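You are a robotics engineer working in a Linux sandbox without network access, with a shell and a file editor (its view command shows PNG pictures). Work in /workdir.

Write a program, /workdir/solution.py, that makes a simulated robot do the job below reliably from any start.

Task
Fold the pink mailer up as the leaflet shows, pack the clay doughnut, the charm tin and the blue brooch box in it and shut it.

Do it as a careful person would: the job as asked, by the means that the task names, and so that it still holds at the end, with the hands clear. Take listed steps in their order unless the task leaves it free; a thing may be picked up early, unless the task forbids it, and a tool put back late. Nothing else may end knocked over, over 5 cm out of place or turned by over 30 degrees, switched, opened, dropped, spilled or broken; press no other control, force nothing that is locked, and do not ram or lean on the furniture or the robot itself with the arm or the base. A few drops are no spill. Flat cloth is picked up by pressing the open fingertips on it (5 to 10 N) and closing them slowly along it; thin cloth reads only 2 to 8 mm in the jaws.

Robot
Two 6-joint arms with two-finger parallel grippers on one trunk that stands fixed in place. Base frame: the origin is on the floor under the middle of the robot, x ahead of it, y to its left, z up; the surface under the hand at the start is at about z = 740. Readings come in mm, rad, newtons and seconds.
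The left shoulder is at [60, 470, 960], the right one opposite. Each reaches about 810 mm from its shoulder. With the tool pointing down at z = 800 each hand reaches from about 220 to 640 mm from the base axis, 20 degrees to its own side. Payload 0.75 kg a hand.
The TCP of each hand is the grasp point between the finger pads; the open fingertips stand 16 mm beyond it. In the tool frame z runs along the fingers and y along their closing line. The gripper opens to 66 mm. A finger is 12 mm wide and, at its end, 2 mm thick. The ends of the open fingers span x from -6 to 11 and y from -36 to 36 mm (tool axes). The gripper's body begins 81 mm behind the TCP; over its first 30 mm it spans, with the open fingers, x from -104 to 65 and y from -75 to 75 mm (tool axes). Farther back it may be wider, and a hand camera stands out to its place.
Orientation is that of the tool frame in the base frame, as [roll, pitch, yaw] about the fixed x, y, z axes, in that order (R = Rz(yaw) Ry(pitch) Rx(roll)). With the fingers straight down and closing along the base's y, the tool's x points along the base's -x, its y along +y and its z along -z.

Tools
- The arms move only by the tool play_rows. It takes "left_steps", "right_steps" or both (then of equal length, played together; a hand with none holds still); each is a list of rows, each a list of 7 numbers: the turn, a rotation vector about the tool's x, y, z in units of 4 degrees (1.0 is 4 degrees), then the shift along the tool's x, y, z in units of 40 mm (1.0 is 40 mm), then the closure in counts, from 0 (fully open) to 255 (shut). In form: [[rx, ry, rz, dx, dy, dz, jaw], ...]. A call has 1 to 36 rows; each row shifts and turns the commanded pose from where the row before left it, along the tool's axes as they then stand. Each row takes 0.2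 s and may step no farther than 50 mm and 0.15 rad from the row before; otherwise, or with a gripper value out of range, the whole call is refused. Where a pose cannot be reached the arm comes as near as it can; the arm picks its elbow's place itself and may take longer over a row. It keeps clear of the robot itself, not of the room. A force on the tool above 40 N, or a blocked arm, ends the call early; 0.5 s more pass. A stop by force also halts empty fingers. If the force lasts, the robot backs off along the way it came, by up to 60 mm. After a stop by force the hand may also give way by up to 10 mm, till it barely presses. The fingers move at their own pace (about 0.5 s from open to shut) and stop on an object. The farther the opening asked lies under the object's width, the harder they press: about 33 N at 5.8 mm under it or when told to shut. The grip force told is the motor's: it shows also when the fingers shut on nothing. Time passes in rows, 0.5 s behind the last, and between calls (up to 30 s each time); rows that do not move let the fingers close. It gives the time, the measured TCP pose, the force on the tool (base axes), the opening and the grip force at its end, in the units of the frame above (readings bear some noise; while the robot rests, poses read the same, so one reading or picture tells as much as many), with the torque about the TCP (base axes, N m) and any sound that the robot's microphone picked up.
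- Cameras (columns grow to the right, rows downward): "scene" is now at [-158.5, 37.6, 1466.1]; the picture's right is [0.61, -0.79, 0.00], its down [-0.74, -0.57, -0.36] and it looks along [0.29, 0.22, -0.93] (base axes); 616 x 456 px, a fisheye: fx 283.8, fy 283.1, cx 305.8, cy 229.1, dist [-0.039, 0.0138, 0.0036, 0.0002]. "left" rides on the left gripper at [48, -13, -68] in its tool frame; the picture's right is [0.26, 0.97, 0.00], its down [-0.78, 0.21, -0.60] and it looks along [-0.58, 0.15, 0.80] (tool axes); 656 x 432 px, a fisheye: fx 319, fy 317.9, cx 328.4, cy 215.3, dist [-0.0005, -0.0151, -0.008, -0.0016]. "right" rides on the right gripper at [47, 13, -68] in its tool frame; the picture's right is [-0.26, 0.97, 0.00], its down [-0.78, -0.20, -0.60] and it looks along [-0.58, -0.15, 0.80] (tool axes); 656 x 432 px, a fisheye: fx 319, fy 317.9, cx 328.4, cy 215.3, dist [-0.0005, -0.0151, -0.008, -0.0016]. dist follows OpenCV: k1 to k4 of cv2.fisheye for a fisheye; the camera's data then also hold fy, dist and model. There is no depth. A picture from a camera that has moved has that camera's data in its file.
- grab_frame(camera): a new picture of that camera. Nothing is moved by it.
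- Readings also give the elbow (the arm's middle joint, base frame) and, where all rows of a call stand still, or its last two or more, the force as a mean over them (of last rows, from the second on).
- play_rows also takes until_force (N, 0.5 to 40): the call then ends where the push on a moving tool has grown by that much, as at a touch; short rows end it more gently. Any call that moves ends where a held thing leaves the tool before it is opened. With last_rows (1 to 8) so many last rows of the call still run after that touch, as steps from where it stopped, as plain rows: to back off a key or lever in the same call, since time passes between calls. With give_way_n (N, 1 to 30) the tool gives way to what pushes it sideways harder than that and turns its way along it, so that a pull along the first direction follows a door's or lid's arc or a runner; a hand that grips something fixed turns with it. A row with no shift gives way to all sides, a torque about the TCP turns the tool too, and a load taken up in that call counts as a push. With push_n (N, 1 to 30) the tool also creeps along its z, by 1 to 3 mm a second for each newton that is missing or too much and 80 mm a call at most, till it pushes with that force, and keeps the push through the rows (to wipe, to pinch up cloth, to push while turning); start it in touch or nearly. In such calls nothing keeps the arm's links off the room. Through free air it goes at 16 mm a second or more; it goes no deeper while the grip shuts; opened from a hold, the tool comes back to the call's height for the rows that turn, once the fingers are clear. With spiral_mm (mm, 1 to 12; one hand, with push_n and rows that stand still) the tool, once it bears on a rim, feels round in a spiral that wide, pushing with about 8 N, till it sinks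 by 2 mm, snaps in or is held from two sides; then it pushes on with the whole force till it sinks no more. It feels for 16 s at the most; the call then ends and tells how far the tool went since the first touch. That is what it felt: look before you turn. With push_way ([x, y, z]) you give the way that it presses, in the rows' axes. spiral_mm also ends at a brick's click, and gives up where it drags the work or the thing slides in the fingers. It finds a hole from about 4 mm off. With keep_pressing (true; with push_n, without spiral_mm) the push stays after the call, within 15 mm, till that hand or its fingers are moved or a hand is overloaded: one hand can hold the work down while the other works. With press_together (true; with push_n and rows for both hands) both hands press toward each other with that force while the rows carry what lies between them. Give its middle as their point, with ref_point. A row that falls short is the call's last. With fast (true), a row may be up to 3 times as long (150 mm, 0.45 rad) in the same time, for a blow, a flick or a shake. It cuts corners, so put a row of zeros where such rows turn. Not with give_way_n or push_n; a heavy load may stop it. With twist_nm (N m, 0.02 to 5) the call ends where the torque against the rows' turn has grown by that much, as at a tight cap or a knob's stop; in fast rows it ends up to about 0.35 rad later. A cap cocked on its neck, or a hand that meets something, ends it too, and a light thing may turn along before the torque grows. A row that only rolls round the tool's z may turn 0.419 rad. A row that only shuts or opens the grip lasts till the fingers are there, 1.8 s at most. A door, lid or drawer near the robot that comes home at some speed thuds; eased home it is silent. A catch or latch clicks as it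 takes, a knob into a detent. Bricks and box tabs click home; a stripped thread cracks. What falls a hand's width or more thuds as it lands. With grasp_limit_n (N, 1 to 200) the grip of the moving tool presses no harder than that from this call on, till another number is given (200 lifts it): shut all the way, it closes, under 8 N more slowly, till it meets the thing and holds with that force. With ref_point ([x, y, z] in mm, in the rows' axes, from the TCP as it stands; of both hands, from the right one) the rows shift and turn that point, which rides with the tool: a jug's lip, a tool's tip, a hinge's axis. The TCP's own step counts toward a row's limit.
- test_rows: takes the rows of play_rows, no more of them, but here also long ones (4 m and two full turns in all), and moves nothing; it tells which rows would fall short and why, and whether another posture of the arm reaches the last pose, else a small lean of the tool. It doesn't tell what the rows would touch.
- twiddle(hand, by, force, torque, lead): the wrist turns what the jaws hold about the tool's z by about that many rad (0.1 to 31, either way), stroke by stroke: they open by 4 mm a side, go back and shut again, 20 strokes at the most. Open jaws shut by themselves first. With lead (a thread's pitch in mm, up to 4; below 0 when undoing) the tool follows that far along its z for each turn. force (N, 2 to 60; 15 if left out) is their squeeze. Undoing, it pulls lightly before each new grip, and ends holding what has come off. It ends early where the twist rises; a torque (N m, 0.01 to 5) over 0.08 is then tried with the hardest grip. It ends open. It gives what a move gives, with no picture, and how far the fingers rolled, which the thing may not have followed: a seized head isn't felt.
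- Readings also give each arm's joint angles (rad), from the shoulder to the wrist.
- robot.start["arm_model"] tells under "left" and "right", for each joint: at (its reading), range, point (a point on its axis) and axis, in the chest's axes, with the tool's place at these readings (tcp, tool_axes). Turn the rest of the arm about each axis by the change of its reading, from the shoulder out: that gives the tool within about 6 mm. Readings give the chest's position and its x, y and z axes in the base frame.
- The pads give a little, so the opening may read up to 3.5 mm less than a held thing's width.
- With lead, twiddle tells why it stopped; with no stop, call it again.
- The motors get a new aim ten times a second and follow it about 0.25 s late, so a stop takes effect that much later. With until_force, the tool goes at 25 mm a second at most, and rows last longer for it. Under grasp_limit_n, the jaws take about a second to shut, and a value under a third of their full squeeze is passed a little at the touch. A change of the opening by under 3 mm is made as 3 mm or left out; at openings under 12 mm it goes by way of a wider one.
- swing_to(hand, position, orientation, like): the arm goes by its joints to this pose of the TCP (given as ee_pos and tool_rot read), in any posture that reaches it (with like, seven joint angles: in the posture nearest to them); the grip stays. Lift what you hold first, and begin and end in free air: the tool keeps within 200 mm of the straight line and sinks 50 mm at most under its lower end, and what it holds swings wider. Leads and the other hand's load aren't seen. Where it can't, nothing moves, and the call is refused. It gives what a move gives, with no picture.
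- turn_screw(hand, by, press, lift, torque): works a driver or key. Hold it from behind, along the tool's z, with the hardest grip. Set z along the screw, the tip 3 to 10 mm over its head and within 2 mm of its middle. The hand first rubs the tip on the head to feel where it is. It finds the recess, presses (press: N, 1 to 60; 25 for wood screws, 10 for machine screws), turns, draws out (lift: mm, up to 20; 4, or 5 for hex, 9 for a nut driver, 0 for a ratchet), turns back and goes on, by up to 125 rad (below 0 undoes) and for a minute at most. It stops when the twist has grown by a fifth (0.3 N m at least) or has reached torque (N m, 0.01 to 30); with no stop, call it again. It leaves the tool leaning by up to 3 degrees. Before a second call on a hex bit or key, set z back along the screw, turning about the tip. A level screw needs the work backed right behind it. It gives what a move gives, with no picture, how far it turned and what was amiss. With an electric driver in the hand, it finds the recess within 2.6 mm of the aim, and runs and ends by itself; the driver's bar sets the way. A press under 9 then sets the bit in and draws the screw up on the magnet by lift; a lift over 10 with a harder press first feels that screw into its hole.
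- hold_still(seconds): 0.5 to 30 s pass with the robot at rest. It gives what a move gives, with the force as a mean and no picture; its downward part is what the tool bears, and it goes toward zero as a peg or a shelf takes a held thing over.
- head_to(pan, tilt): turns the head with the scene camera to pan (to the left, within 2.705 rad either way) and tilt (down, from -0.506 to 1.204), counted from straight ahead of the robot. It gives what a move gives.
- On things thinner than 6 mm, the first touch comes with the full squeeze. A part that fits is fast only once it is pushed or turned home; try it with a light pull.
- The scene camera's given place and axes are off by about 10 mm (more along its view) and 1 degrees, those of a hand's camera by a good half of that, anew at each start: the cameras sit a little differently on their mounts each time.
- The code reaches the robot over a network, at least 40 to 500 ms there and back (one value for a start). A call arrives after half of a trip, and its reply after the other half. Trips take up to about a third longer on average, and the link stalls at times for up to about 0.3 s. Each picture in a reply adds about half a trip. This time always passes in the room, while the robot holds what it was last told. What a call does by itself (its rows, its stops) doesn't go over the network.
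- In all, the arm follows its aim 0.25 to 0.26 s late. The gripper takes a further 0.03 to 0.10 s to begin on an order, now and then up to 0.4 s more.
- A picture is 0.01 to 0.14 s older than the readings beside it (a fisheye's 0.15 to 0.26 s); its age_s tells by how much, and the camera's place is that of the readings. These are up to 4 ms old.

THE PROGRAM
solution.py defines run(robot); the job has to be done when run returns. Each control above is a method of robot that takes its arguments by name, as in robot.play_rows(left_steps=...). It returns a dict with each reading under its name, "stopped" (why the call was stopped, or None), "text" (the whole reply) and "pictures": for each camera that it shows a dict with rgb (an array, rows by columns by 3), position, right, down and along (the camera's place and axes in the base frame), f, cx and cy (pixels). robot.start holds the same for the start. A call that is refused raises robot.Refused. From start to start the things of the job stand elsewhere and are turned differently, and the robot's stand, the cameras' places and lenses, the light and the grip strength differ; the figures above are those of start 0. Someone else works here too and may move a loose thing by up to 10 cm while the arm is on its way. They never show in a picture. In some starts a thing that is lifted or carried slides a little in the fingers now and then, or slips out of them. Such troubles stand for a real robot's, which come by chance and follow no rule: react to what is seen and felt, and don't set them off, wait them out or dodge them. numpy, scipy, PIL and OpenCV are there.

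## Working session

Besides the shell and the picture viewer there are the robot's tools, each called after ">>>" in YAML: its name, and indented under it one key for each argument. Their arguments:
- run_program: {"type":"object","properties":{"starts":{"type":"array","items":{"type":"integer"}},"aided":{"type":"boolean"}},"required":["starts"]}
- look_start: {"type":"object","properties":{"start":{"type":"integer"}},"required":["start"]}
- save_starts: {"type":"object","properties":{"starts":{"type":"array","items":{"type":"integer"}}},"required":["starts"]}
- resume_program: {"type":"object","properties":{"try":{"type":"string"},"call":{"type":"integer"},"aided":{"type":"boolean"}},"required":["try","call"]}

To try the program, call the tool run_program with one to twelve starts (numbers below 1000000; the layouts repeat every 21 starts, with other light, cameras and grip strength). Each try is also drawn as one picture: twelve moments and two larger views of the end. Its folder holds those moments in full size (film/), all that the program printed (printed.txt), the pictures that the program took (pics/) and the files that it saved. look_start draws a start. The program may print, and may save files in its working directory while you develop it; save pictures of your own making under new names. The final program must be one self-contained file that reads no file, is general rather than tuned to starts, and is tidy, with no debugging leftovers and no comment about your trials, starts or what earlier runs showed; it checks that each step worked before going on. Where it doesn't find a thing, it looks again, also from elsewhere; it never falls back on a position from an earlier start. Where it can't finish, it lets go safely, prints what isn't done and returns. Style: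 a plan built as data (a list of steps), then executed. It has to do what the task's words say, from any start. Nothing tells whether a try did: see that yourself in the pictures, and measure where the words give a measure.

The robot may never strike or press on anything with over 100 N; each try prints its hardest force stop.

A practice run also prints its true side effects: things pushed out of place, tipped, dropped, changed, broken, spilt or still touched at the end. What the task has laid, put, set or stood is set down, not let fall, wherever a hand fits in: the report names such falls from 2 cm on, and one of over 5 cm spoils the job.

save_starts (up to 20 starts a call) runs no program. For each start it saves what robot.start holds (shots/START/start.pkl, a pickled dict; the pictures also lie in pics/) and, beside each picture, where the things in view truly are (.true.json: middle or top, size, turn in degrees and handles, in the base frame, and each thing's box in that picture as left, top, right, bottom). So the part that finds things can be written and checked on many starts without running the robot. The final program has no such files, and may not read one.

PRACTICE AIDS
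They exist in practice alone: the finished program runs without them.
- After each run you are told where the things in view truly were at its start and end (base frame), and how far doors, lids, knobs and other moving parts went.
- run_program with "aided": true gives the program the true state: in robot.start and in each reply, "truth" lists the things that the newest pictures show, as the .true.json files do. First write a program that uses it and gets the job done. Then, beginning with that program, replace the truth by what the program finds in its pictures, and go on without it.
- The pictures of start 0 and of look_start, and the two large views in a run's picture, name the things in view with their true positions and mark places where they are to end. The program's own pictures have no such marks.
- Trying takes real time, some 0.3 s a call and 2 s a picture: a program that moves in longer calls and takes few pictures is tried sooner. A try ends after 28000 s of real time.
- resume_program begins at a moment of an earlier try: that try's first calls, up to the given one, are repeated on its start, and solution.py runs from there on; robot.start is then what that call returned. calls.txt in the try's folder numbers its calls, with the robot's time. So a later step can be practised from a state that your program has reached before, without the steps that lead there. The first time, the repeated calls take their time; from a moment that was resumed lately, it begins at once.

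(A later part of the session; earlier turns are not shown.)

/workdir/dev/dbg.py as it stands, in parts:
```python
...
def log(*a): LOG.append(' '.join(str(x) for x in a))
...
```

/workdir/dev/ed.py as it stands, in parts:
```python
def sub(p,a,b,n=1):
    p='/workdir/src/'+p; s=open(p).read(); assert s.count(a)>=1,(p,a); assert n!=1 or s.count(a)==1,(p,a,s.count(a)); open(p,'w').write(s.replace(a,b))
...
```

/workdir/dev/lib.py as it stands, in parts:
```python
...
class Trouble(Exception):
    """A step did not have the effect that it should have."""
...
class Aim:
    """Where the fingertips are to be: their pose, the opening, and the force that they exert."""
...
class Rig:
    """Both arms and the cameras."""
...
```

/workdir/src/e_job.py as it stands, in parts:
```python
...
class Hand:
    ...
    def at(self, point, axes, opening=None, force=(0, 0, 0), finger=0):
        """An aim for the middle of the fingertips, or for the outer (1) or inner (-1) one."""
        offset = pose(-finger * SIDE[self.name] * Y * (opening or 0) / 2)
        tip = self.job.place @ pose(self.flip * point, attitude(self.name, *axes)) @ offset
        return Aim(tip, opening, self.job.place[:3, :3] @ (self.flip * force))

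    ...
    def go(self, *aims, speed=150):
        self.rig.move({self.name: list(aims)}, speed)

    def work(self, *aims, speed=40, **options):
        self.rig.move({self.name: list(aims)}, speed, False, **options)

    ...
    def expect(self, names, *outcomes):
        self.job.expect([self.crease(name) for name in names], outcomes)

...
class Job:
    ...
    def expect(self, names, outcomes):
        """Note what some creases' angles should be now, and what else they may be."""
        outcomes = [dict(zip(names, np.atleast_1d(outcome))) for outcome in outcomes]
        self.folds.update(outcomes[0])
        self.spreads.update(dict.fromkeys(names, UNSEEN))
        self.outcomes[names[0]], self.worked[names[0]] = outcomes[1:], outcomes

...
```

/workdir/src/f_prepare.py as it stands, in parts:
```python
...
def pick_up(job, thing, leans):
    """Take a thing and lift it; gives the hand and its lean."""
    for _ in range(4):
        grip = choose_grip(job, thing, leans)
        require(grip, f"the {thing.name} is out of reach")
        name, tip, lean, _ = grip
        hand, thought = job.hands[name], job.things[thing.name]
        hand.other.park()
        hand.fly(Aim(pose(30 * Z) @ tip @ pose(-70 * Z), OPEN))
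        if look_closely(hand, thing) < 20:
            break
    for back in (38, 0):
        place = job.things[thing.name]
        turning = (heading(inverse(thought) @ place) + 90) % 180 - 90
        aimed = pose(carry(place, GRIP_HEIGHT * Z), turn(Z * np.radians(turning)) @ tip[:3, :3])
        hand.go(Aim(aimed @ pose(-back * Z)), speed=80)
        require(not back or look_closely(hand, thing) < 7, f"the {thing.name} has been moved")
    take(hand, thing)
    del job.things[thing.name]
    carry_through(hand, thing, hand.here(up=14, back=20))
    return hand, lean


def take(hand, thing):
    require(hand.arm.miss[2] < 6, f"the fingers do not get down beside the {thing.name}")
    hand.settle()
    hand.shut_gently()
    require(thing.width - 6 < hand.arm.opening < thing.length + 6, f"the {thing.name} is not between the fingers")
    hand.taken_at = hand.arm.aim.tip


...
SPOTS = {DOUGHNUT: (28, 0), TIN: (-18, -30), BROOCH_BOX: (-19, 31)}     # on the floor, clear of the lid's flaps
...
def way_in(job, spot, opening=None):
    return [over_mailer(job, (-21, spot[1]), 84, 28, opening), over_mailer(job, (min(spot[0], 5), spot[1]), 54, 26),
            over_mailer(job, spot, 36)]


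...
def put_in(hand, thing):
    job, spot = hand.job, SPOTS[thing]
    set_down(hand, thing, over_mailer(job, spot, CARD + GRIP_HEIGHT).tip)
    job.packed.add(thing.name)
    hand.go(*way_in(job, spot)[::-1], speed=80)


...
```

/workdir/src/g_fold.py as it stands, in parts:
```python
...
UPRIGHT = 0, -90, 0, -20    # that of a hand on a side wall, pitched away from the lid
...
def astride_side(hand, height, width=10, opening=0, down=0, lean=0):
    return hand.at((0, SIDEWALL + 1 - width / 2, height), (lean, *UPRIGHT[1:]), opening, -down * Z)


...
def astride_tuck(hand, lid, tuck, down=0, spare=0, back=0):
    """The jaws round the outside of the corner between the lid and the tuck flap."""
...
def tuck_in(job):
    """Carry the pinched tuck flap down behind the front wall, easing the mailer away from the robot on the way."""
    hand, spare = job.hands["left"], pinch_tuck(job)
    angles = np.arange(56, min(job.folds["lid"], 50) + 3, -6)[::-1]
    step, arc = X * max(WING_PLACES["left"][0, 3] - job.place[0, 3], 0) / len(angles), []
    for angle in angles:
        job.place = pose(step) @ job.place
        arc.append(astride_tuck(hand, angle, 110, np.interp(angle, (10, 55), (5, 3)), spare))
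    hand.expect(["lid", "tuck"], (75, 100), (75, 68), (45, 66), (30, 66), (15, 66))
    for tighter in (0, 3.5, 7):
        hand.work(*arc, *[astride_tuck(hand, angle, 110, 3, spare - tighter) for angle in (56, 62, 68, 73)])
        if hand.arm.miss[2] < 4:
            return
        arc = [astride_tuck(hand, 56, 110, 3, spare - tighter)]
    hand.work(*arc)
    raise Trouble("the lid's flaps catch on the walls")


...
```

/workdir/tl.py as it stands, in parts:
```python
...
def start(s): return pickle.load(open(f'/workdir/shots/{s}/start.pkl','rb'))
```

```bash
cd /workdir && cat > dev/faults.py <<'P'
STARTS=[[255,162],[271,151],[320,81],[303,159],[251,25],[332,218],[287,189],[321,183],[352,174],[318,175],[427,168],[360,47],[315,82],[334,77],[292,147],[356,134],[381,203],[378,130],[329,188],[290,93],[327,283]]
YAWS=[-64,-58,-74,-96,-75,-110,-90,-93,-85,-122,-60,-60,-79,-100,-102,-86,-91,-89,-80,-83,-103]
TODO=[]
_run0=run
def run(robot):
    m=[t for t in robot.start['truth'] if t['name']=='pink mailer'][0]
    k=int(np.abs(np.c_[STARTS,YAWS]-[*m['centre'][:2],m['yaw']]).sum(1).argmin()); TODO[:]=FAULTS.get(k,'').split(); log('FAULTS',k,TODO); return _run0(robot)
def due(f):
    if f in TODO: TODO.remove(f); log('STOP inject',f); return True
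_draw=draw_down
def draw_down(hand):
    if not due('open'+hand.name[0].upper()): return _draw(hand)
    hand.work(*[astride_side(hand,15,30,40)]*3,astride_side(hand,40,40,60),astride_side(hand,90,20,66),speed=60); hand.go(hand.at((-25,140,115),UPRIGHT))
_pinch=pinch_tuck
def pinch_tuck(job):
    s=_pinch(job)
    for f,last in (('release',58),('outside',73)):
        if due(f):
            hand=job.hands['left']; hand.expect(["lid", "tuck"], (75, 100), (75, 68), (45, 66), (30, 66), (15, 66))
            hand.work(*[astride_tuck(hand,a,110,4,s+(14 if f=='outside' and a>40 else 0)) for a in np.linspace(14,last,10)]); raise Trouble('injected')
    return s+(9 if due('catch') else 0)
_carry=carry_through; _play=Rig.play; SLIP=[]
def carry_through(hand,thing,*aims,curved=False):
    who=sys._getframe(1).f_code.co_name; who='in' if who=='bring' and len(aims)>1 else who
    for f in list(TODO):
        if f.startswith(f'{thing.name[:2]}:{who}:') and due(f): SLIP.append((float(f.split(':')[2]),hand.arm.opening+8))
    _carry(hand,thing,*aims,curved=curved)
def play(self,aims,**o):
    if SLIP:
        f,w=SLIP.pop(); (h,a),=aims.items(); n=int(f*len(a)); a+=[Aim(a[-1].tip,0) for _ in range(16)]
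        for x in a[n:n+3]: x.opening=w
    _play(self,aims,**o)
Rig.play=play
P
python3 - <<'P'
import sys; sys.path.insert(0,'dev')
from ed import *
sub('f_prepare.py','''        take(hand, thing)
        put_in(hand, thing)
''','''        take(hand, thing)
        carry_through(hand, thing, *way_in(job, seen[thing])[:0:-1], *way_in(job, SPOTS[thing]))
        put_in(hand, thing)
''')
sub('g_fold.py','(45, 66), (30, 66), (15, 66))','(45, 66), (30, 66), (15, 66), (2, 64))')
P
cat > /tmp/f.py <<'P'
FAULTS={14:'ch:in:0.55',15:'openL',16:'openR',17:'catch',18:'release',19:'outside'}
P
python3 build.py dev/faults.py /tmp/f.py
```

```text
(no output)
```

>>> run_program:
  starts: [43,53,55,56,57,58,59,60,61,62,63,65]
  aided: true

```text
start 43: the program ran to its end; ended at 1367 s after 713 calls; force stops 0; side effects: none; picture: runs/056_start43/film.png
truly, at the start (base frame, mm): pink mailer middle [271.0, 151.0, 741.0], turned -58.0 degrees; clay doughnut middle [618.0, -193.0, 749.0], turned 81.0 degrees; pink mailer inside top [274.0, 153.0, 743.0], turned -58.0 degrees; charm tin middle [485.0, -110.0, 750.0], turned 3.0 degrees; blue brooch box middle [559.0, 355.0, 750.0], turned -97.0 degrees; pink mailer right front ear middle [259.0, 15.0, 741.0], turned to -0.0 degrees (shut 90.0, open 0.0); pink mailer right inner wall middle [363.0, 3.0, 741.0], turned to 0.0 degrees (shut 90.0, open 0.0); pink mailer right wall top middle [347.0, 28.0, 741.0], turned to 0.0 degrees (shut 90.0, open 0.0); pink mailer right outer wall middle [332.0, 53.0, 741.0], turned to -0.0 degrees (shut 90.0, open 0.0); pink mailer left lid wing middle [361.0, 320.0, 741.0], turned to 0.0 degrees (shut 90.0, open 0.0); pink mailer lid middle [411.0, 238.0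, 741.0], turned to -0.0 degrees (shut 90.0, open 0.0); pink mailer tuck flap middle [477.0, 278.0, 741.0], turned to -0.0 degrees (shut 90.0, open 0.0); pink mailer left back ear middle [283.0, 287.0, 741.0], turned to 0.0 degrees (shut 90.0, open 0.0); pink mailer back wall middle [342.0, 195.0, 741.0], turned to -0.0 degrees (shut 90.0, open 0.0); pink mailer front wall middle [201.0, 107.0, 741.0], turned to 0.0 degrees (shut 90.0, open 0.0); pink mailer right back ear middle [398.0, 101.0, 741.0], turned to 0.0 degrees (shut 90.0, open 0.0)
truly, at the end (base frame, mm): pink mailer right wall top middle [371.0, -30.0, 794.0], turned to 92.6 degrees (shut 90.0, open 0.0); pink mailer left wall top middle [366.0, 141.0, 794.0], turned to 93.4 degrees (shut 90.0, open 0.0); pink mailer right outer wall middle [371.0, -33.0, 768.0], turned to 89.5 degrees (shut 90.0, open 0.0); pink mailer right inner wall middle [371.0, -26.0, 768.0], turned to 86.7 degrees (shut 90.0, open 0.0); pink mailer right lid wing middle [371.0, -21.0, 773.0], turned to 92.2 degrees (shut 90.0, open 0.0); pink mailer left outer wall middle [366.0, 144.0, 768.0], turned to 89.5 degrees (shut 90.0, open 0.0); pink mailer left inner wall middle [367.0, 137.0, 768.0], turned to 85.8 degrees (shut 90.0, open 0.0); pink mailer left lid wing middle [367.0, 131.0, 773.0], turned to 93.0 degrees (shut 90.0, open 0.0); pink mailer lid middle [369.0, 55.0, 792.0], turned to 91.1 degrees (shut 90.0, open 0.0); pink mailer front wall middle [312.0, 54.0, 768.0], turned to 89.1 degrees (shut 90.0, open 0.0); pink mailer back wall middle [425.0, 57.0, 768.0], turned to 91.4 degrees (shut 90.0, open 0.0); mailer leaflet middle [755.0, 147.0, 873.0], turned -80.0 degrees
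truly, parts that move: pink mailer right front ear turns from 90 (shut) to 0 (open) degrees: -0 at the start, -5.4 to 166.8 on the way, 89.5 at the end; pink mailer right inner wall turns from 90 (shut) to 0 (open) degrees: 0 at the start, 0 to 106.8 on the way, 86.7 at the end; pink mailer right wall top turns from 90 (shut) to 0 (open) degrees: 0 at the start, -0.1 to 98.6 on the way, 92.6 at the end; pink mailer right outer wall turns from 90 (shut) to 0 (open) degrees: -0 at the start, -0.1 to 90.5 on the way, 89.5 at the end; pink mailer left lid wing turns from 90 (shut) to 0 (open) degrees: 0 at the start, -0.5 to 158.5 on the way, 93 at the end; pink mailer lid turns from 90 (shut) to 0 (open) degrees: -0 at the start, -1.5 to 91.1 on the way, 91.1 at the end; pink mailer tuck flap turns from 90 (shut) to 0 (open) degrees: -0 at the start, -1 to 122.9 on the way, 88.5 at the end; pink mailer left back ear turns from 90 (shut) to 0 (open) degrees: 0 at the start, -3.4 to 138.3 on the way, 89.5 at the end

start 53: the program ran to its end; ended at 1064 s after 584 calls; force stops 0; side effects: none; picture: runs/056_start53/film.png
truly, at the start (base frame, mm): pink mailer middle [360.0, 47.0, 741.0], turned -60.0 degrees; clay doughnut middle [622.0, -143.0, 749.0], turned -169.0 degrees; pink mailer inside top [363.0, 49.0, 743.0], turned -60.0 degrees; charm tin middle [554.0, -90.0, 750.0], turned -13.0 degrees; blue brooch box middle [555.0, 322.0, 750.0], turned 102.0 degrees; pink mailer right front ear middle [344.0, -89.0, 741.0], turned to -0.0 degrees (shut 90.0, open 0.0); pink mailer left back ear middle [375.0, 182.0, 741.0], turned to 0.0 degrees (shut 90.0, open 0.0); pink mailer right outer wall middle [417.0, -53.0, 741.0], turned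 to -0.0 degrees (shut 90.0, open 0.0); pink mailer right wall top middle [432.0, -79.0, 741.0], turned to 0.0 degrees (shut 90.0, open 0.0); pink mailer right inner wall middle [447.0, -104.0, 741.0], turned to 0.0 degrees (shut 90.0, open 0.0); pink mailer front wall middle [288.0, 5.0, 741.0], turned to 0.0 degrees (shut 90.0, open 0.0); pink mailer left wall top middle [287.0, 172.0, 741.0], turned to 0.0 degrees (shut 90.0, open 0.0); pink mailer left lid wing middle [454.0, 213.0, 741.0], turned to 0.0 degrees (shut 90.0, open 0.0); pink mailer left outer wall middle [302.0, 146.0, 741.0], turned to -0.0 degrees (shut 90.0, open 0.0); pink mailer left inner wall middle [272.0, 197.0, 741.0], turned to 0.0 degrees (shut 90.0, open 0.0); pink mailer back wall middle [431.0, 88.0, 741.0], turned to -0.0 degrees (shut 90.0, open 0.0)
truly, at the end (base frame, mm): pink mailer right wall top middle [369.0, -27.0, 794.0], turned to 92.1 degrees (shut 90.0, open 0.0); pink mailer left wall top middle [368.0, 144.0, 794.0], turned to 92.6 degrees (shut 90.0, open 0.0); pink mailer right outer wall middle [369.0, -30.0, 768.0], turned to 89.5 degrees (shut 90.0, open 0.0); pink mailer right inner wall middle [369.0, -23.0, 768.0], turned to 87.1 degrees (shut 90.0, open 0.0); pink mailer left outer wall middle [368.0, 147.0, 768.0], turned to 89.5 degrees (shut 90.0, open 0.0); pink mailer left inner wall middle [368.0, 140.0, 768.0], turned to 86.6 degrees (shut 90.0, open 0.0); pink mailer left lid wing middle [368.0, 134.0, 773.0], turned to 94.1 degrees (shut 90.0, open 0.0); pink mailer lid middle [369.0, 59.0, 792.0], turned to 91.5 degrees (shut 90.0, open 0.0); pink mailer front wall middle [311.0, 58.0, 768.0], turned to 89.3 degrees (shut 90.0, open 0.0); pink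 mailer tuck flap middle [314.0, 58.0, 767.0], turned to 88.0 degrees (shut 90.0, open 0.0); pink mailer back wall middle [424.0, 59.0, 768.0], turned to 90.9 degrees (shut 90.0, open 0.0)
truly, parts that move: pink mailer right front ear turns from 90 (shut) to 0 (open) degrees: -0 at the start, -6.8 to 152.6 on the way, 89.5 at the end; pink mailer left back ear turns from 90 (shut) to 0 (open) degrees: 0 at the start, -5.6 to 140.9 on the way, 89.5 at the end; pink mailer right outer wall turns from 90 (shut) to 0 (open) degrees: -0 at the start, -0 to 90.5 on the way, 89.5 at the end; pink mailer right wall top turns from 90 (shut) to 0 (open) degrees: 0 at the start, -0.1 to 98.3 on the way, 92.1 at the end; pink mailer right inner wall turns from 90 (shut) to 0 (open) degrees: 0 at the start, 0 to 108.2 on the way, 87.1 at the end; pink mailer front wall turns from 90 (shut) to 0 (open) degrees: 0 at the start, 0 to 139.7 on the way, 89.3 at the end; pink mailer left wall top turns from 90 (shut) to 0 (open) degrees: 0 at the start, 0 to 98.3 on the way, 92.6 at the end; pink mailer left lid wing turns from 90 (shut) to 0 (open) degrees: 0 at the start, -0.9 to 160.6 on the way, 94.1 at the end

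start 55: the program ran to its end; ended at 966 s after 547 calls; force stops 0; side effects: none; picture: runs/056_start55/film.png
truly, at the start (base frame, mm): pink mailer middle [334.0, 76.0, 741.0], turned -100.0 degrees; clay doughnut middle [431.0, -232.0, 749.0], turned 68.0 degrees; pink mailer inside top [338.0, 76.0, 743.0], turned -100.0 degrees; charm tin middle [610.0, -134.0, 750.0], turned -156.0 degrees; blue brooch box middle [458.0, 365.0, 750.0], turned 113.0 degrees; pink mailer right wall top middle [310.0, -66.0, 741.0], turned to 0.0 degrees (shut 90.0, open 0.0); pink mailer right inner wall middle [305.0, -95.0, 741.0], turned to 0.0 degrees (shut 90.0, open 0.0); pink mailer right outer wall middle [315.0, -37.0, 741.0], turned to -0.0 degrees (shut 90.0, open 0.0); pink mailer right back ear middle [396.0, -45.0, 741.0], turned to 0.0 degrees (shut 90.0, open 0.0); pink mailer right front ear middle [235.0, -18.0, 741.0], turned to -0.0 degrees (shut 90.0, open 0.0); pink mailer right lid wing middle [481.0, -46.0, 741.0], turned to 0.0 degrees (shut 90.0, open 0.0); pink mailer back wall middle [416.0, 62.0, 741.0], turned to -0.0 degrees (shut 90.0, open 0.0); pink mailer left wall top middle [359.0, 219.0, 741.0], turned to 0.0 degrees (shut 90.0, open 0.0); pink mailer left inner wall middle [364.0, 248.0, 741.0], turned to 0.0 degrees (shut 90.0, open 0.0); pink mailer left outer wall middle [354.0, 190.0, 741.0], turned to -0.0 degrees (shut 90.0, open 0.0); pink mailer left front ear middle [272.0, 198.0, 741.0], turned to -0.0 degrees (shut 90.0, open 0.0)
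truly, at the end (base frame, mm): pink mailer right wall top middle [382.0, -30.0, 794.0], turned to 92.6 degrees (shut 90.0, open 0.0); pink mailer left wall top middle [376.0, 141.0, 795.0], turned to 89.4 degrees (shut 90.0, open 0.0); pink mailer right outer wall middle [382.0, -33.0, 768.0], turned to 89.5 degrees (shut 90.0, open 0.0); pink mailer right inner wall middle [382.0, -26.0, 768.0], turned to 86.6 degrees (shut 90.0, open 0.0); pink mailer left outer wall middle [376.0, 144.0, 768.0], turned to 89.5 degrees (shut 90.0, open 0.0); pink mailer left inner wall middle [376.0, 137.0, 769.0], turned to 89.8 degrees (shut 90.0, open 0.0); pink mailer left lid wing middle [377.0, 131.0, 773.0], turned to 94.7 degrees (shut 90.0, open 0.0); pink mailer front wall middle [322.0, 54.0, 768.0], turned to 89.4 degrees (shut 90.0, open 0.0); pink mailer lid middle [380.0, 56.0, 792.0], turned to 91.5 degrees (shut 90.0, open 0.0); pink mailer back wall middle [435.0, 57.0, 768.0], turned to 90.9 degrees (shut 90.0, open 0.0)
truly, parts that move: pink mailer right wall top turns from 90 (shut) to 0 (open) degrees: 0 at the start, -0.2 to 99.3 on the way, 92.6 at the end; pink mailer right inner wall turns from 90 (shut) to 0 (open) degrees: 0 at the start, 0 to 107.4 on the way, 86.6 at the end; pink mailer right outer wall turns from 90 (shut) to 0 (open) degrees: -0 at the start, -0 to 90.5 on the way, 89.5 at the end; pink mailer right back ear turns from 90 (shut) to 0 (open) degrees: 0 at the start, -0.8 to 142.3 on the way, 89.5 at the end; pink mailer right front ear turns from 90 (shut) to 0 (open) degrees: -0 at the start, -5.5 to 152.9 on the way, 89.5 at the end; pink mailer right lid wing turns from 90 (shut) to 0 (open) degrees: 0 at the start, 0 to 159.2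 on the way, 93.1 at the end; pink mailer back wall turns from 90 (shut) to 0 (open) degrees: -0 at the start, -0 to 138.6 on the way, 90.9 at the end; pink mailer left wall top turns from 90 (shut) to 0 (open) degrees: 0 at the start, 0 to 95.1 on the way, 89.4 at the end

start 56: the program ran to its end; ended at 1110 s after 581 calls; force stops 0; side effects: charm tin was dropped, not set down; charm tin was let fall 5 cm into its place; picture: runs/056_start56/film.png
truly, at the start (base frame, mm): pink mailer middle [292.0, 147.0, 741.0], turned -102.0 degrees; clay doughnut middle [493.0, -169.0, 749.0], turned -81.0 degrees; pink mailer inside top [296.0, 146.0, 743.0], turned -102.0 degrees; charm tin middle [614.0, -92.0, 750.0], turned -176.0 degrees; blue brooch box middle [521.0, 400.0, 750.0], turned 31.0 degrees; pink mailer right back ear middle [348.0, 22.0, 741.0], turned to 0.0 degrees (shut 90.0, open 0.0); pink mailer right inner wall middle [255.0, -24.0, 741.0], turned to 0.0 degrees (shut 90.0, open 0.0); pink mailer right wall top middle [261.0, 5.0, 741.0], turned to 0.0 degrees (shut 90.0, open 0.0); pink mailer right lid wing middle [433.0, 17.0, 741.0], turned to 0.0 degrees (shut 90.0, open 0.0); pink mailer right outer wall middle [267.0, 34.0, 741.0], turned to -0.0 degrees (shut 90.0, open 0.0); pink mailer left back ear middle [395.0, 236.0, 741.0], turned to 0.0 degrees (shut 90.0, open 0.0); pink mailer left wall top middle [323.0, 288.0, 741.0], turned to 0.0 degrees (shut 90.0, open 0.0); pink mailer left outer wall middle [317.0, 259.0, 741.0], turned to -0.0 degrees (shut 90.0, open 0.0); pink mailer left inner wall middle [329.0, 317.0, 741.0], turned to 0.0 degrees (shut 90.0, open 0.0); pink mailer left lid wing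 middle [474.0, 205.0, 741.0], turned to 0.0 degrees (shut 90.0, open 0.0); pink mailer back wall middle [373.0, 129.0, 741.0], turned to -0.0 degrees (shut 90.0, open 0.0)
truly, at the end (base frame, mm): pink mailer right wall top middle [375.0, -37.0, 795.0], turned to 84.1 degrees (shut 90.0, open 0.0); pink mailer right outer wall middle [375.0, -40.0, 768.0], turned to 89.5 degrees (shut 90.0, open 0.0); pink mailer left wall top middle [362.0, 133.0, 794.0], turned to 92.9 degrees (shut 90.0, open 0.0); pink mailer right inner wall middle [375.0, -33.0, 769.0], turned to 95.1 degrees (shut 90.0, open 0.0); pink mailer left outer wall middle [361.0, 137.0, 768.0], turned to 89.5 degrees (shut 90.0, open 0.0); pink mailer left inner wall middle [362.0, 129.0, 768.0], turned to 86.4 degrees (shut 90.0, open 0.0); pink mailer left lid wing middle [363.0, 124.0, 773.0], turned to 94.0 degrees (shut 90.0, open 0.0); pink mailer lid middle [369.0, 48.0, 792.0], turned to 91.5 degrees (shut 90.0, open 0.0); pink mailer front wall middle [312.0, 44.0, 768.0], turned to 89.3 degrees (shut 90.0, open 0.0); pink mailer back wall middle [424.0, 53.0, 768.0], turned to 90.9 degrees (shut 90.0, open 0.0); mailer leaflet middle [757.0, 179.0, 873.0], turned -93.0 degrees
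truly, parts that move: pink mailer right back ear turns from 90 (shut) to 0 (open) degrees: 0 at the start, -0.9 to 165.9 on the way, 89.6 at the end; pink mailer right inner wall turns from 90 (shut) to 0 (open) degrees: 0 at the start, 0 to 110.5 on the way, 95.1 at the end; pink mailer right wall top turns from 90 (shut) to 0 (open) degrees: 0 at the start, -0.1 to 98.7 on the way, 84.1 at the end; pink mailer right lid wing turns from 90 (shut) to 0 (open) degrees: 0 at the start, -4 to 159.4 on the way, 93.6 at the end; pink mailer right outer wall turns from 90 (shut) to 0 (open) degrees: -0 at the start, -0 to 90.5 on the way, 89.5 at the end; pink mailer left back ear turns from 90 (shut) to 0 (open) degrees: 0 at the start, -5 to 139.8 on the way, 89.5 at the end; pink mailer left wall top turns from 90 (shut) to 0 (open) degrees: 0 at the start, 0 to 96.1 on the way, 92.9 at the end; pink mailer left outer wall turns from 90 (shut) to 0 (open) degrees: -0 at the start, -2.3 to 90.5 on the way, 89.5 at the end

start 57: the program ran to its end; ended at 955 s after 521 calls; force stops 0; side effects: none; picture: runs/056_start57/film.png
truly, at the start (base frame, mm): pink mailer middle [356.0, 134.0, 741.0], turned -86.0 degrees; clay doughnut middle [551.0, -220.0, 749.0], turned -62.0 degrees; pink mailer inside top [360.0, 134.0, 743.0], turned -86.0 degrees; charm tin middle [616.0, -73.0, 750.0], turned 147.0 degrees; blue brooch box middle [564.0, 353.0, 750.0], turned -15.0 degrees; pink mailer left back ear middle [430.0, 248.0, 741.0], turned to 0.0 degrees (shut 90.0, open 0.0); pink mailer left wall top middle [346.0, 278.0, 741.0], turned to 0.0 degrees (shut 90.0, open 0.0); pink mailer left outer wall middle [348.0, 248.0, 741.0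], turned to -0.0 degrees (shut 90.0, open 0.0); pink mailer left inner wall middle [345.0, 307.0, 741.0], turned to 0.0 degrees (shut 90.0, open 0.0); pink mailer left lid wing middle [515.0, 240.0, 741.0], turned to 0.0 degrees (shut 90.0, open 0.0); pink mailer back wall middle [439.0, 139.0, 741.0], turned to -0.0 degrees (shut 90.0, open 0.0); pink mailer left front ear middle [267.0, 238.0, 741.0], turned to -0.0 degrees (shut 90.0, open 0.0); pink mailer lid middle [520.0, 144.0, 741.0], turned to -0.0 degrees (shut 90.0, open 0.0); pink mailer right front ear middle [281.0, 19.0, 741.0], turned to -0.0 degrees (shut 90.0, open 0.0); pink mailer right inner wall middle [367.0, -40.0, 741.0], turned to 0.0 degrees (shut 90.0, open 0.0); pink mailer right wall top middle [365.0, -11.0, 741.0], turned to 0.0 degrees (shut 90.0, open 0.0)
truly, at the end (base frame, mm): pink mailer right wall top middle [369.0, -28.0, 794.0], turned to 91.0 degrees (shut 90.0, open 0.0); pink mailer right outer wall middle [369.0, -31.0, 768.0], turned to 89.5 degrees (shut 90.0, open 0.0); pink mailer left wall top middle [367.0, 143.0, 794.0], turned to 91.2 degrees (shut 90.0, open 0.0); pink mailer right inner wall middle [369.0, -24.0, 768.0], turned to 88.2 degrees (shut 90.0, open 0.0); pink mailer left outer wall middle [367.0, 146.0, 768.0], turned to 89.5 degrees (shut 90.0, open 0.0); pink mailer left inner wall middle [367.0, 139.0, 768.0], turned to 88.0 degrees (shut 90.0, open 0.0); pink mailer left lid wing middle [368.0, 134.0, 773.0], turned to 93.0 degrees (shut 90.0, open 0.0); pink mailer lid middle [369.0, 58.0, 792.0], turned to 91.5 degrees (shut 90.0, open 0.0); pink mailer front wall middle [312.0, 57.0, 768.0], turned to 89.4 degrees (shut 90.0, open 0.0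); pink mailer tuck flap middle [315.0, 57.0, 767.0], turned to 88.0 degrees (shut 90.0, open 0.0)
truly, parts that move: pink mailer left back ear turns from 90 (shut) to 0 (open) degrees: 0 at the start, -5 to 138.8 on the way, 89.5 at the end; pink mailer left wall top turns from 90 (shut) to 0 (open) degrees: 0 at the start, 0 to 92.8 on the way, 91.2 at the end; pink mailer left outer wall turns from 90 (shut) to 0 (open) degrees: -0 at the start, -2.9 to 90.6 on the way, 89.5 at the end; pink mailer left inner wall turns from 90 (shut) to 0 (open) degrees: 0 at the start, 0 to 106 on the way, 88 at the end; pink mailer left lid wing turns from 90 (shut) to 0 (open) degrees: 0 at the start, 0 to 158.4 on the way, 93 at the end; pink mailer back wall turns from 90 (shut) to 0 (open) degrees: -0 at the start, -0 to 138.1 on the way, 90.9 at the end; pink mailer left front ear turns from 90 (shut) to 0 (open) degrees: -0 at the start, -7.3 to 154.8 on the way, 89.5 at the end; pink mailer lid turns from 90 (shut) to 0 (open) degrees: -0 at the start, -1.2 to 91.5 on the way, 91.5 at the end

start 58: the program ran to its end; ended at 870 s after 461 calls; force stops 0; side effects: none; picture: runs/056_start58/film.png
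truly, at the start (base frame, mm): pink mailer middle [381.0, 203.0, 741.0], turned -91.0 degrees; clay doughnut middle [503.0, 37.0, 749.0], turned -39.0 degrees; pink mailer inside top [385.0, 203.0, 743.0], turned -91.0 degrees; charm tin middle [503.0, -119.0, 750.0], turned 15.0 degrees; blue brooch box middle [527.0, 375.0, 750.0], turned -19.0 degrees; pink mailer left inner wall middle [385.0, 377.0, 741.0], turned to 0.0 degrees (shut 90.0, open 0.0); pink mailer right inner wall middle [377.0, 29.0, 741.0], turned to 0.0 degrees (shut 90.0, open 0.0); pink mailer left wall top middle [384.0, 348.0, 741.0], turned to 0.0 degrees (shut 90.0, open 0.0); pink mailer right wall top middle [378.0, 58.0, 741.0], turned to 0.0 degrees (shut 90.0, open 0.0); pink mailer left back ear middle [465.0, 311.0, 741.0], turned to 0.0 degrees (shut 90.0, open 0.0); pink mailer left outer wall middle [384.0, 318.0, 741.0], turned to -0.0 degrees (shut 90.0, open 0.0); pink mailer right outer wall middle [378.0, 88.0, 741.0], turned to -0.0 degrees (shut 90.0, open 0.0); pink mailer right front ear middle [297.0, 95.0, 741.0], turned to -0.0 degrees (shut 90.0, open 0.0); pink mailer left lid wing middle [549.0, 295.0, 741.0], turned to 0.0 degrees (shut 90.0, open 0.0); pink mailer left front ear middle [302.0, 315.0, 741.0], turned to -0.0 degrees (shut 90.0, open 0.0); pink mailer right back ear middle [460.0, 92.0, 741.0], turned to 0.0 degrees (shut 90.0, open 0.0)
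truly, at the end (base frame, mm): pink mailer middle [369.0, -6.0, 741.0], turned -93.0 degrees; clay doughnut middle [504.0, -451.0, 749.0], turned -84.0 degrees; pink mailer inside top [373.0, -6.0, 743.0], turned -93.0 degrees; charm tin middle [411.0, -399.0, 750.0], turned -19.0 degrees; blue brooch box middle [527.0, 375.0, 750.0], turned -19.0 degrees; pink mailer right inner wall middle [361.0, -180.0, 742.0], turned to 0.1 degrees (shut 90.0, open 0.0); pink mailer right lid wing middle [426.0, -105.0, 851.0], turned to -1.4 degrees (shut 90.0, open 0.0); pink mailer right wall top middle [362.0, -150.0, 742.0], turned to 0.4 degrees (shut 90.0, open 0.0); pink mailer left lid wing middle [434.0, 88.0, 851.0], turned to 0.0 degrees (shut 90.0, open 0.0); pink mailer right outer wall middle [363.0, -121.0, 742.0], turned to 0.4 degrees (shut 90.0, open 0.0); pink mailer right front ear middle [332.0, -84.0, 768.0], turned to 100.9 degrees (shut 90.0, open 0.0); pink mailer left wall top middle [373.0, 79.0, 795.0], turned to 89.4 degrees (shut 90.0, open 0.0); pink mailer left front ear middle [340.0, 81.0, 768.0], turned to 89.5 degrees (shut 90.0, open 0.0); pink mailer left outer wall middle [373.0, 83.0, 768.0], turned to 89.4 degrees (shut 90.0, open 0.0); pink mailer right back ear middle [398.0, -89.0, 768.0], turned to 97.1 degrees (shut 90.0, open 0.0); pink mailer left inner wall middle [373.0, 76.0, 769.0], turned to 89.8 degrees (shut 90.0, open 0.0)
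truly, parts that move: pink mailer left inner wall turns from 90 (shut) to 0 (open) degrees: 0 at the start, 0 to 108.8 on the way, 89.8 at the end; pink mailer right inner wall turns from 90 (shut) to 0 (open) degrees: 0 at the start, 0 to 0.4 on the way, 0.1 at the end; pink mailer left wall top turns from 90 (shut) to 0 (open) degrees: 0 at the start, 0 to 94 on the way, 89.4 at the end; pink mailer right wall top turns from 90 (shut) to 0 (open) degrees: 0 at the start, -0.1 to 0.7 on the way, 0.4 at the end; pink mailer left back ear turns from 90 (shut) to 0 (open) degrees: 0 at the start, -3.6 to 139.5 on the way, 89.5 at the end; pink mailer left outer wall turns from 90 (shut) to 0 (open) degrees: -0 at the start, -4.4 to 90.5 on the way, 89.4 at the end; pink mailer right outer wall turns from 90 (shut) to 0 (open) degrees: -0 at the start, -0 to 5.1 on the way, 0.4 at the end; pink mailer right front ear turns from 90 (shut) to 0 (open) degrees: -0 at the start, -6.3 to 168 on the way, 100.9 at the end

start 59: the program ran to its end; ended at 938 s after 541 calls; force stops 0; side effects: none; picture: runs/056_start59/film.png
truly, at the start (base frame, mm): pink mailer middle [378.0, 130.0, 741.0], turned -89.0 degrees; clay doughnut middle [489.0, -44.0, 749.0], turned 99.0 degrees; pink mailer inside top [382.0, 131.0, 743.0], turned -89.0 degrees; charm tin middle [577.0, -111.0, 750.0], turned -161.0 degrees; blue brooch box middle [605.0, 335.0, 750.0], turned -156.0 degrees; pink mailer right front ear middle [299.0, 19.0, 741.0], turned to -0.0 degrees (shut 90.0, open 0.0); pink mailer left outer wall middle [375.0, 245.0, 741.0], turned to -0.0 degrees (shut 90.0, open 0.0); pink mailer left front ear middle [294.0, 238.0, 741.0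], turned to -0.0 degrees (shut 90.0, open 0.0); pink mailer left wall top middle [375.0, 275.0, 741.0], turned to 0.0 degrees (shut 90.0, open 0.0); pink mailer right inner wall middle [383.0, -44.0, 741.0], turned to 0.0 degrees (shut 90.0, open 0.0); pink mailer right wall top middle [382.0, -14.0, 741.0], turned to 0.0 degrees (shut 90.0, open 0.0); pink mailer left inner wall middle [374.0, 305.0, 741.0], turned to 0.0 degrees (shut 90.0, open 0.0); pink mailer right outer wall middle [381.0, 15.0, 741.0], turned to -0.0 degrees (shut 90.0, open 0.0); pink mailer front wall middle [296.0, 128.0, 741.0], turned to 0.0 degrees (shut 90.0, open 0.0); pink mailer left back ear middle [457.0, 242.0, 741.0], turned to 0.0 degrees (shut 90.0, open 0.0); pink mailer back wall middle [461.0, 133.0, 741.0], turned to -0.0 degrees (shut 90.0, open 0.0)
truly, at the end (base frame, mm): pink mailer right wall top middle [359.0, -32.0, 794.0], turned to 92.2 degrees (shut 90.0, open 0.0); pink mailer right outer wall middle [359.0, -35.0, 768.0], turned to 89.5 degrees (shut 90.0, open 0.0); pink mailer right inner wall middle [359.0, -28.0, 768.0], turned to 87.0 degrees (shut 90.0, open 0.0); pink mailer left wall top middle [351.0, 138.0, 794.0], turned to 91.8 degrees (shut 90.0, open 0.0); pink mailer left outer wall middle [351.0, 141.0, 768.0], turned to 89.5 degrees (shut 90.0, open 0.0); pink mailer left inner wall middle [351.0, 134.0, 768.0], turned to 87.4 degrees (shut 90.0, open 0.0); pink mailer left lid wing middle [352.0, 129.0, 773.0], turned to 92.5 degrees (shut 90.0, open 0.0); pink mailer lid middle [355.0, 53.0, 792.0], turned to 91.2 degrees (shut 90.0, open 0.0); pink mailer front wall middle [298.0, 50.0, 768.0], turned to 89.2 degrees (shut 90.0, open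 0.0); pink mailer back wall middle [411.0, 56.0, 768.0], turned to 91.2 degrees (shut 90.0, open 0.0)
truly, parts that move: pink mailer right front ear turns from 90 (shut) to 0 (open) degrees: -0 at the start, -5.6 to 149.2 on the way, 89.5 at the end; pink mailer left outer wall turns from 90 (shut) to 0 (open) degrees: -0 at the start, -2.2 to 90.5 on the way, 89.5 at the end; pink mailer left front ear turns from 90 (shut) to 0 (open) degrees: -0 at the start, -6.3 to 151.9 on the way, 89.5 at the end; pink mailer left wall top turns from 90 (shut) to 0 (open) degrees: 0 at the start, 0 to 98.5 on the way, 91.8 at the end; pink mailer right inner wall turns from 90 (shut) to 0 (open) degrees: 0 at the start, 0 to 107.3 on the way, 87 at the end; pink mailer right wall top turns from 90 (shut) to 0 (open) degrees: 0 at the start, -0.1 to 98.7 on the way, 92.2 at the end; pink mailer left inner wall turns from 90 (shut) to 0 (open) degrees: 0 at the start, 0 to 108 on the way, 87.4 at the end; pink mailer right outer wall turns from 90 (shut) to 0 (open) degrees: -0 at the start, -0.1 to 90.5 on the way, 89.5 at the end

start 60: the program ran to its end; ended at 1155 s after 617 calls; force stops 0; side effects: none; picture: runs/056_start60/film.png
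truly, at the start (base frame, mm): pink mailer middle [329.0, 188.0, 741.0], turned -80.0 degrees; clay doughnut middle [561.0, 81.0, 749.0], turned -78.0 degrees; pink mailer inside top [333.0, 189.0, 743.0], turned -80.0 degrees; charm tin middle [386.0, -93.0, 750.0], turned -69.0 degrees; blue brooch box middle [528.0, 442.0, 750.0], turned 80.0 degrees; pink mailer right inner wall middle [359.0, 17.0, 741.0], turned to 0.0 degrees (shut 90.0, open 0.0); pink mailer right front ear middle [268.0, 66.0, 741.0], turned to -0.0 degrees (shut 90.0, open 0.0); pink mailer right wall top middle [354.0, 46.0, 741.0], turned to 0.0 degrees (shut 90.0, open 0.0); pink mailer right outer wall middle [349.0, 75.0, 741.0], turned to -0.0 degrees (shut 90.0, open 0.0); pink mailer right back ear middle [429.0, 94.0, 741.0], turned to 0.0 degrees (shut 90.0, open 0.0); pink mailer front wall middle [248.0, 174.0, 741.0], turned to 0.0 degrees (shut 90.0, open 0.0); pink mailer left inner wall middle [300.0, 360.0, 741.0], turned to 0.0 degrees (shut 90.0, open 0.0); pink mailer left wall top middle [305.0, 331.0, 741.0], turned to 0.0 degrees (shut 90.0, open 0.0); pink mailer left outer wall middle [310.0, 302.0, 741.0], turned to -0.0 degrees (shut 90.0, open 0.0); pink mailer left back ear middle [391.0, 310.0, 741.0], turned to 0.0 degrees (shut 90.0, open 0.0); pink mailer left front ear middle [230.0, 282.0, 741.0], turned to -0.0 degrees (shut 90.0, open 0.0)
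truly, at the end (base frame, mm): pink mailer middle [390.0, 65.0, 741.0], turned -88.0 degrees; clay doughnut middle [417.0, 65.0, 752.0], turned 140.0 degrees; pink mailer inside top [394.0, 65.0, 743.0], turned -88.0 degrees; charm tin middle [367.0, 34.0, 753.0], turned 65.0 degrees; blue brooch box middle [368.0, 96.0, 753.0], turned 2.0 degrees; pink mailer left lid wing middle [398.0, 141.0, 833.0], turned to 95.0 degrees (shut 90.0, open 0.0); pink mailer left wall top middle [387.0, 150.0, 794.0], turned to 91.5 degrees (shut 90.0, open 0.0); pink mailer left front ear middle [355.0, 149.0, 767.0], turned to 89.5 degrees (shut 90.0, open 0.0); pink mailer left outer wall middle [387.0, 154.0, 768.0], turned to 89.5 degrees (shut 90.0, open 0.0); pink mailer left inner wall middle [387.0, 147.0, 768.0], turned to 87.7 degrees (shut 90.0, open 0.0); pink mailer tuck flap middle [368.0, 64.0, 886.0], turned to 68.2 degrees (shut 90.0, open 0.0); pink mailer lid middle [418.0, 66.0, 842.0], turned to 29.2 degrees (shut 90.0, open 0.0); pink mailer front wall middle [334.0, 63.0, 768.0], turned to 89.6 degrees (shut 90.0, open 0.0)
truly, parts that move: pink mailer right inner wall turns from 90 (shut) to 0 (open) degrees: 0 at the start, 0 to 106.3 on the way, 86.6 at the end; pink mailer right front ear turns from 90 (shut) to 0 (open) degrees: -0 at the start, -6.7 to 152.2 on the way, 89.5 at the end; pink mailer right wall top turns from 90 (shut) to 0 (open) degrees: 0 at the start, -0.1 to 98.4 on the way, 92.6 at the end; pink mailer right outer wall turns from 90 (shut) to 0 (open) degrees: -0 at the start, -0 to 90.5 on the way, 89.5 at the end; pink mailer right back ear turns from 90 (shut) to 0 (open) degrees: 0 at the start, -0.7 to 165.3 on the way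, 89.6 at the end; pink mailer front wall turns from 90 (shut) to 0 (open) degrees: 0 at the start, 0 to 139.6 on the way, 89.6 at the end; pink mailer left inner wall turns from 90 (shut) to 0 (open) degrees: 0 at the start, 0 to 106.4 on the way, 87.7 at the end; pink mailer left wall top turns from 90 (shut) to 0 (open) degrees: 0 at the start, 0 to 98.1 on the way, 91.5 at the end

start 61: the program ran to its end; ended at 1041 s after 595 calls; force stops 0; side effects: none; picture: runs/056_start61/film.png
truly, at the start (base frame, mm): pink mailer middle [290.0, 93.0, 741.0], turned -83.0 degrees; clay doughnut middle [604.0, -115.0, 749.0], turned -112.0 degrees; pink mailer inside top [294.0, 93.0, 743.0], turned -83.0 degrees; charm tin middle [580.0, 18.0, 750.0], turned 9.0 degrees; blue brooch box middle [508.0, 323.0, 750.0], turned 117.0 degrees; pink mailer left lid wing middle [443.0, 209.0, 741.0], turned to 0.0 degrees (shut 90.0, open 0.0); pink mailer right wall top middle [308.0, -51.0, 741.0], turned to 0.0 degrees (shut 90.0, open 0.0); pink mailer right inner wall middle [311.0, -80.0, 741.0], turned to 0.0 degrees (shut 90.0, open 0.0); pink mailer right outer wall middle [304.0, -21.0, 741.0], turned to -0.0 degrees (shut 90.0, open 0.0); pink mailer right front ear middle [222.0, -26.0, 741.0], turned to -0.0 degrees (shut 90.0, open 0.0); pink mailer left back ear middle [358.0, 212.0, 741.0], turned to 0.0 degrees (shut 90.0, open 0.0); pink mailer right back ear middle [385.0, -6.0, 741.0], turned to 0.0 degrees (shut 90.0, open 0.0); pink mailer left inner wall middle [269.0, 266.0, 741.0], turned to 0.0 degrees (shut 90.0, open 0.0); pink mailer left wall top middle [272.0, 237.0, 741.0], turned to 0.0 degrees (shut 90.0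, open 0.0); pink mailer left outer wall middle [276.0, 207.0, 741.0], turned to -0.0 degrees (shut 90.0, open 0.0); pink mailer front wall middle [208.0, 83.0, 741.0], turned to 0.0 degrees (shut 90.0, open 0.0)
truly, at the end (base frame, mm): pink mailer right wall top middle [367.0, -26.0, 794.0], turned to 92.1 degrees (shut 90.0, open 0.0); pink mailer right outer wall middle [367.0, -29.0, 768.0], turned to 89.5 degrees (shut 90.0, open 0.0); pink mailer left wall top middle [363.0, 144.0, 795.0], turned to 89.7 degrees (shut 90.0, open 0.0); pink mailer right inner wall middle [367.0, -22.0, 768.0], turned to 87.2 degrees (shut 90.0, open 0.0); pink mailer left outer wall middle [363.0, 148.0, 768.0], turned to 89.5 degrees (shut 90.0, open 0.0); pink mailer left inner wall middle [363.0, 140.0, 769.0], turned to 89.6 degrees (shut 90.0, open 0.0); pink mailer left lid wing middle [363.0, 134.0, 773.0], turned to 95.0 degrees (shut 90.0, open 0.0); pink mailer lid middle [365.0, 59.0, 792.0], turned to 91.3 degrees (shut 90.0, open 0.0); pink mailer front wall middle [308.0, 58.0, 768.0], turned to 89.3 degrees (shut 90.0, open 0.0); pink mailer tuck flap middle [311.0, 58.0, 767.0], turned to 88.2 degrees (shut 90.0, open 0.0); mailer leaflet middle [757.0, 194.0, 873.0], turned -94.0 degrees
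truly, parts that move: pink mailer left lid wing turns from 90 (shut) to 0 (open) degrees: 0 at the start, -0.3 to 161.2 on the way, 95 at the end; pink mailer right wall top turns from 90 (shut) to 0 (open) degrees: 0 at the start, -0.1 to 98.4 on the way, 92.1 at the end; pink mailer right inner wall turns from 90 (shut) to 0 (open) degrees: 0 at the start, 0 to 107.7 on the way, 87.2 at the end; pink mailer right outer wall turns from 90 (shut) to 0 (open) degrees: -0 at the start, -0.1 to 90.5 on the way, 89.5 at the end; pink mailer right front ear turns from 90 (shut) to 0 (open) degrees: -0 at the start, -8.3 to 153.2 on the way, 89.5 at the end; pink mailer left back ear turns from 90 (shut) to 0 (open) degrees: 0 at the start, -7.6 to 139.9 on the way, 89.5 at the end; pink mailer right back ear turns from 90 (shut) to 0 (open) degrees: 0 at the start, -0.7 to 164.3 on the way, 89.6 at the end; pink mailer left inner wall turns from 90 (shut) to 0 (open) degrees: 0 at the start, 0 to 105.4 on the way, 89.6 at the end

start 62: the program ran to its end; ended at 995 s after 568 calls; force stops 0; side effects: none; picture: runs/056_start62/film.png
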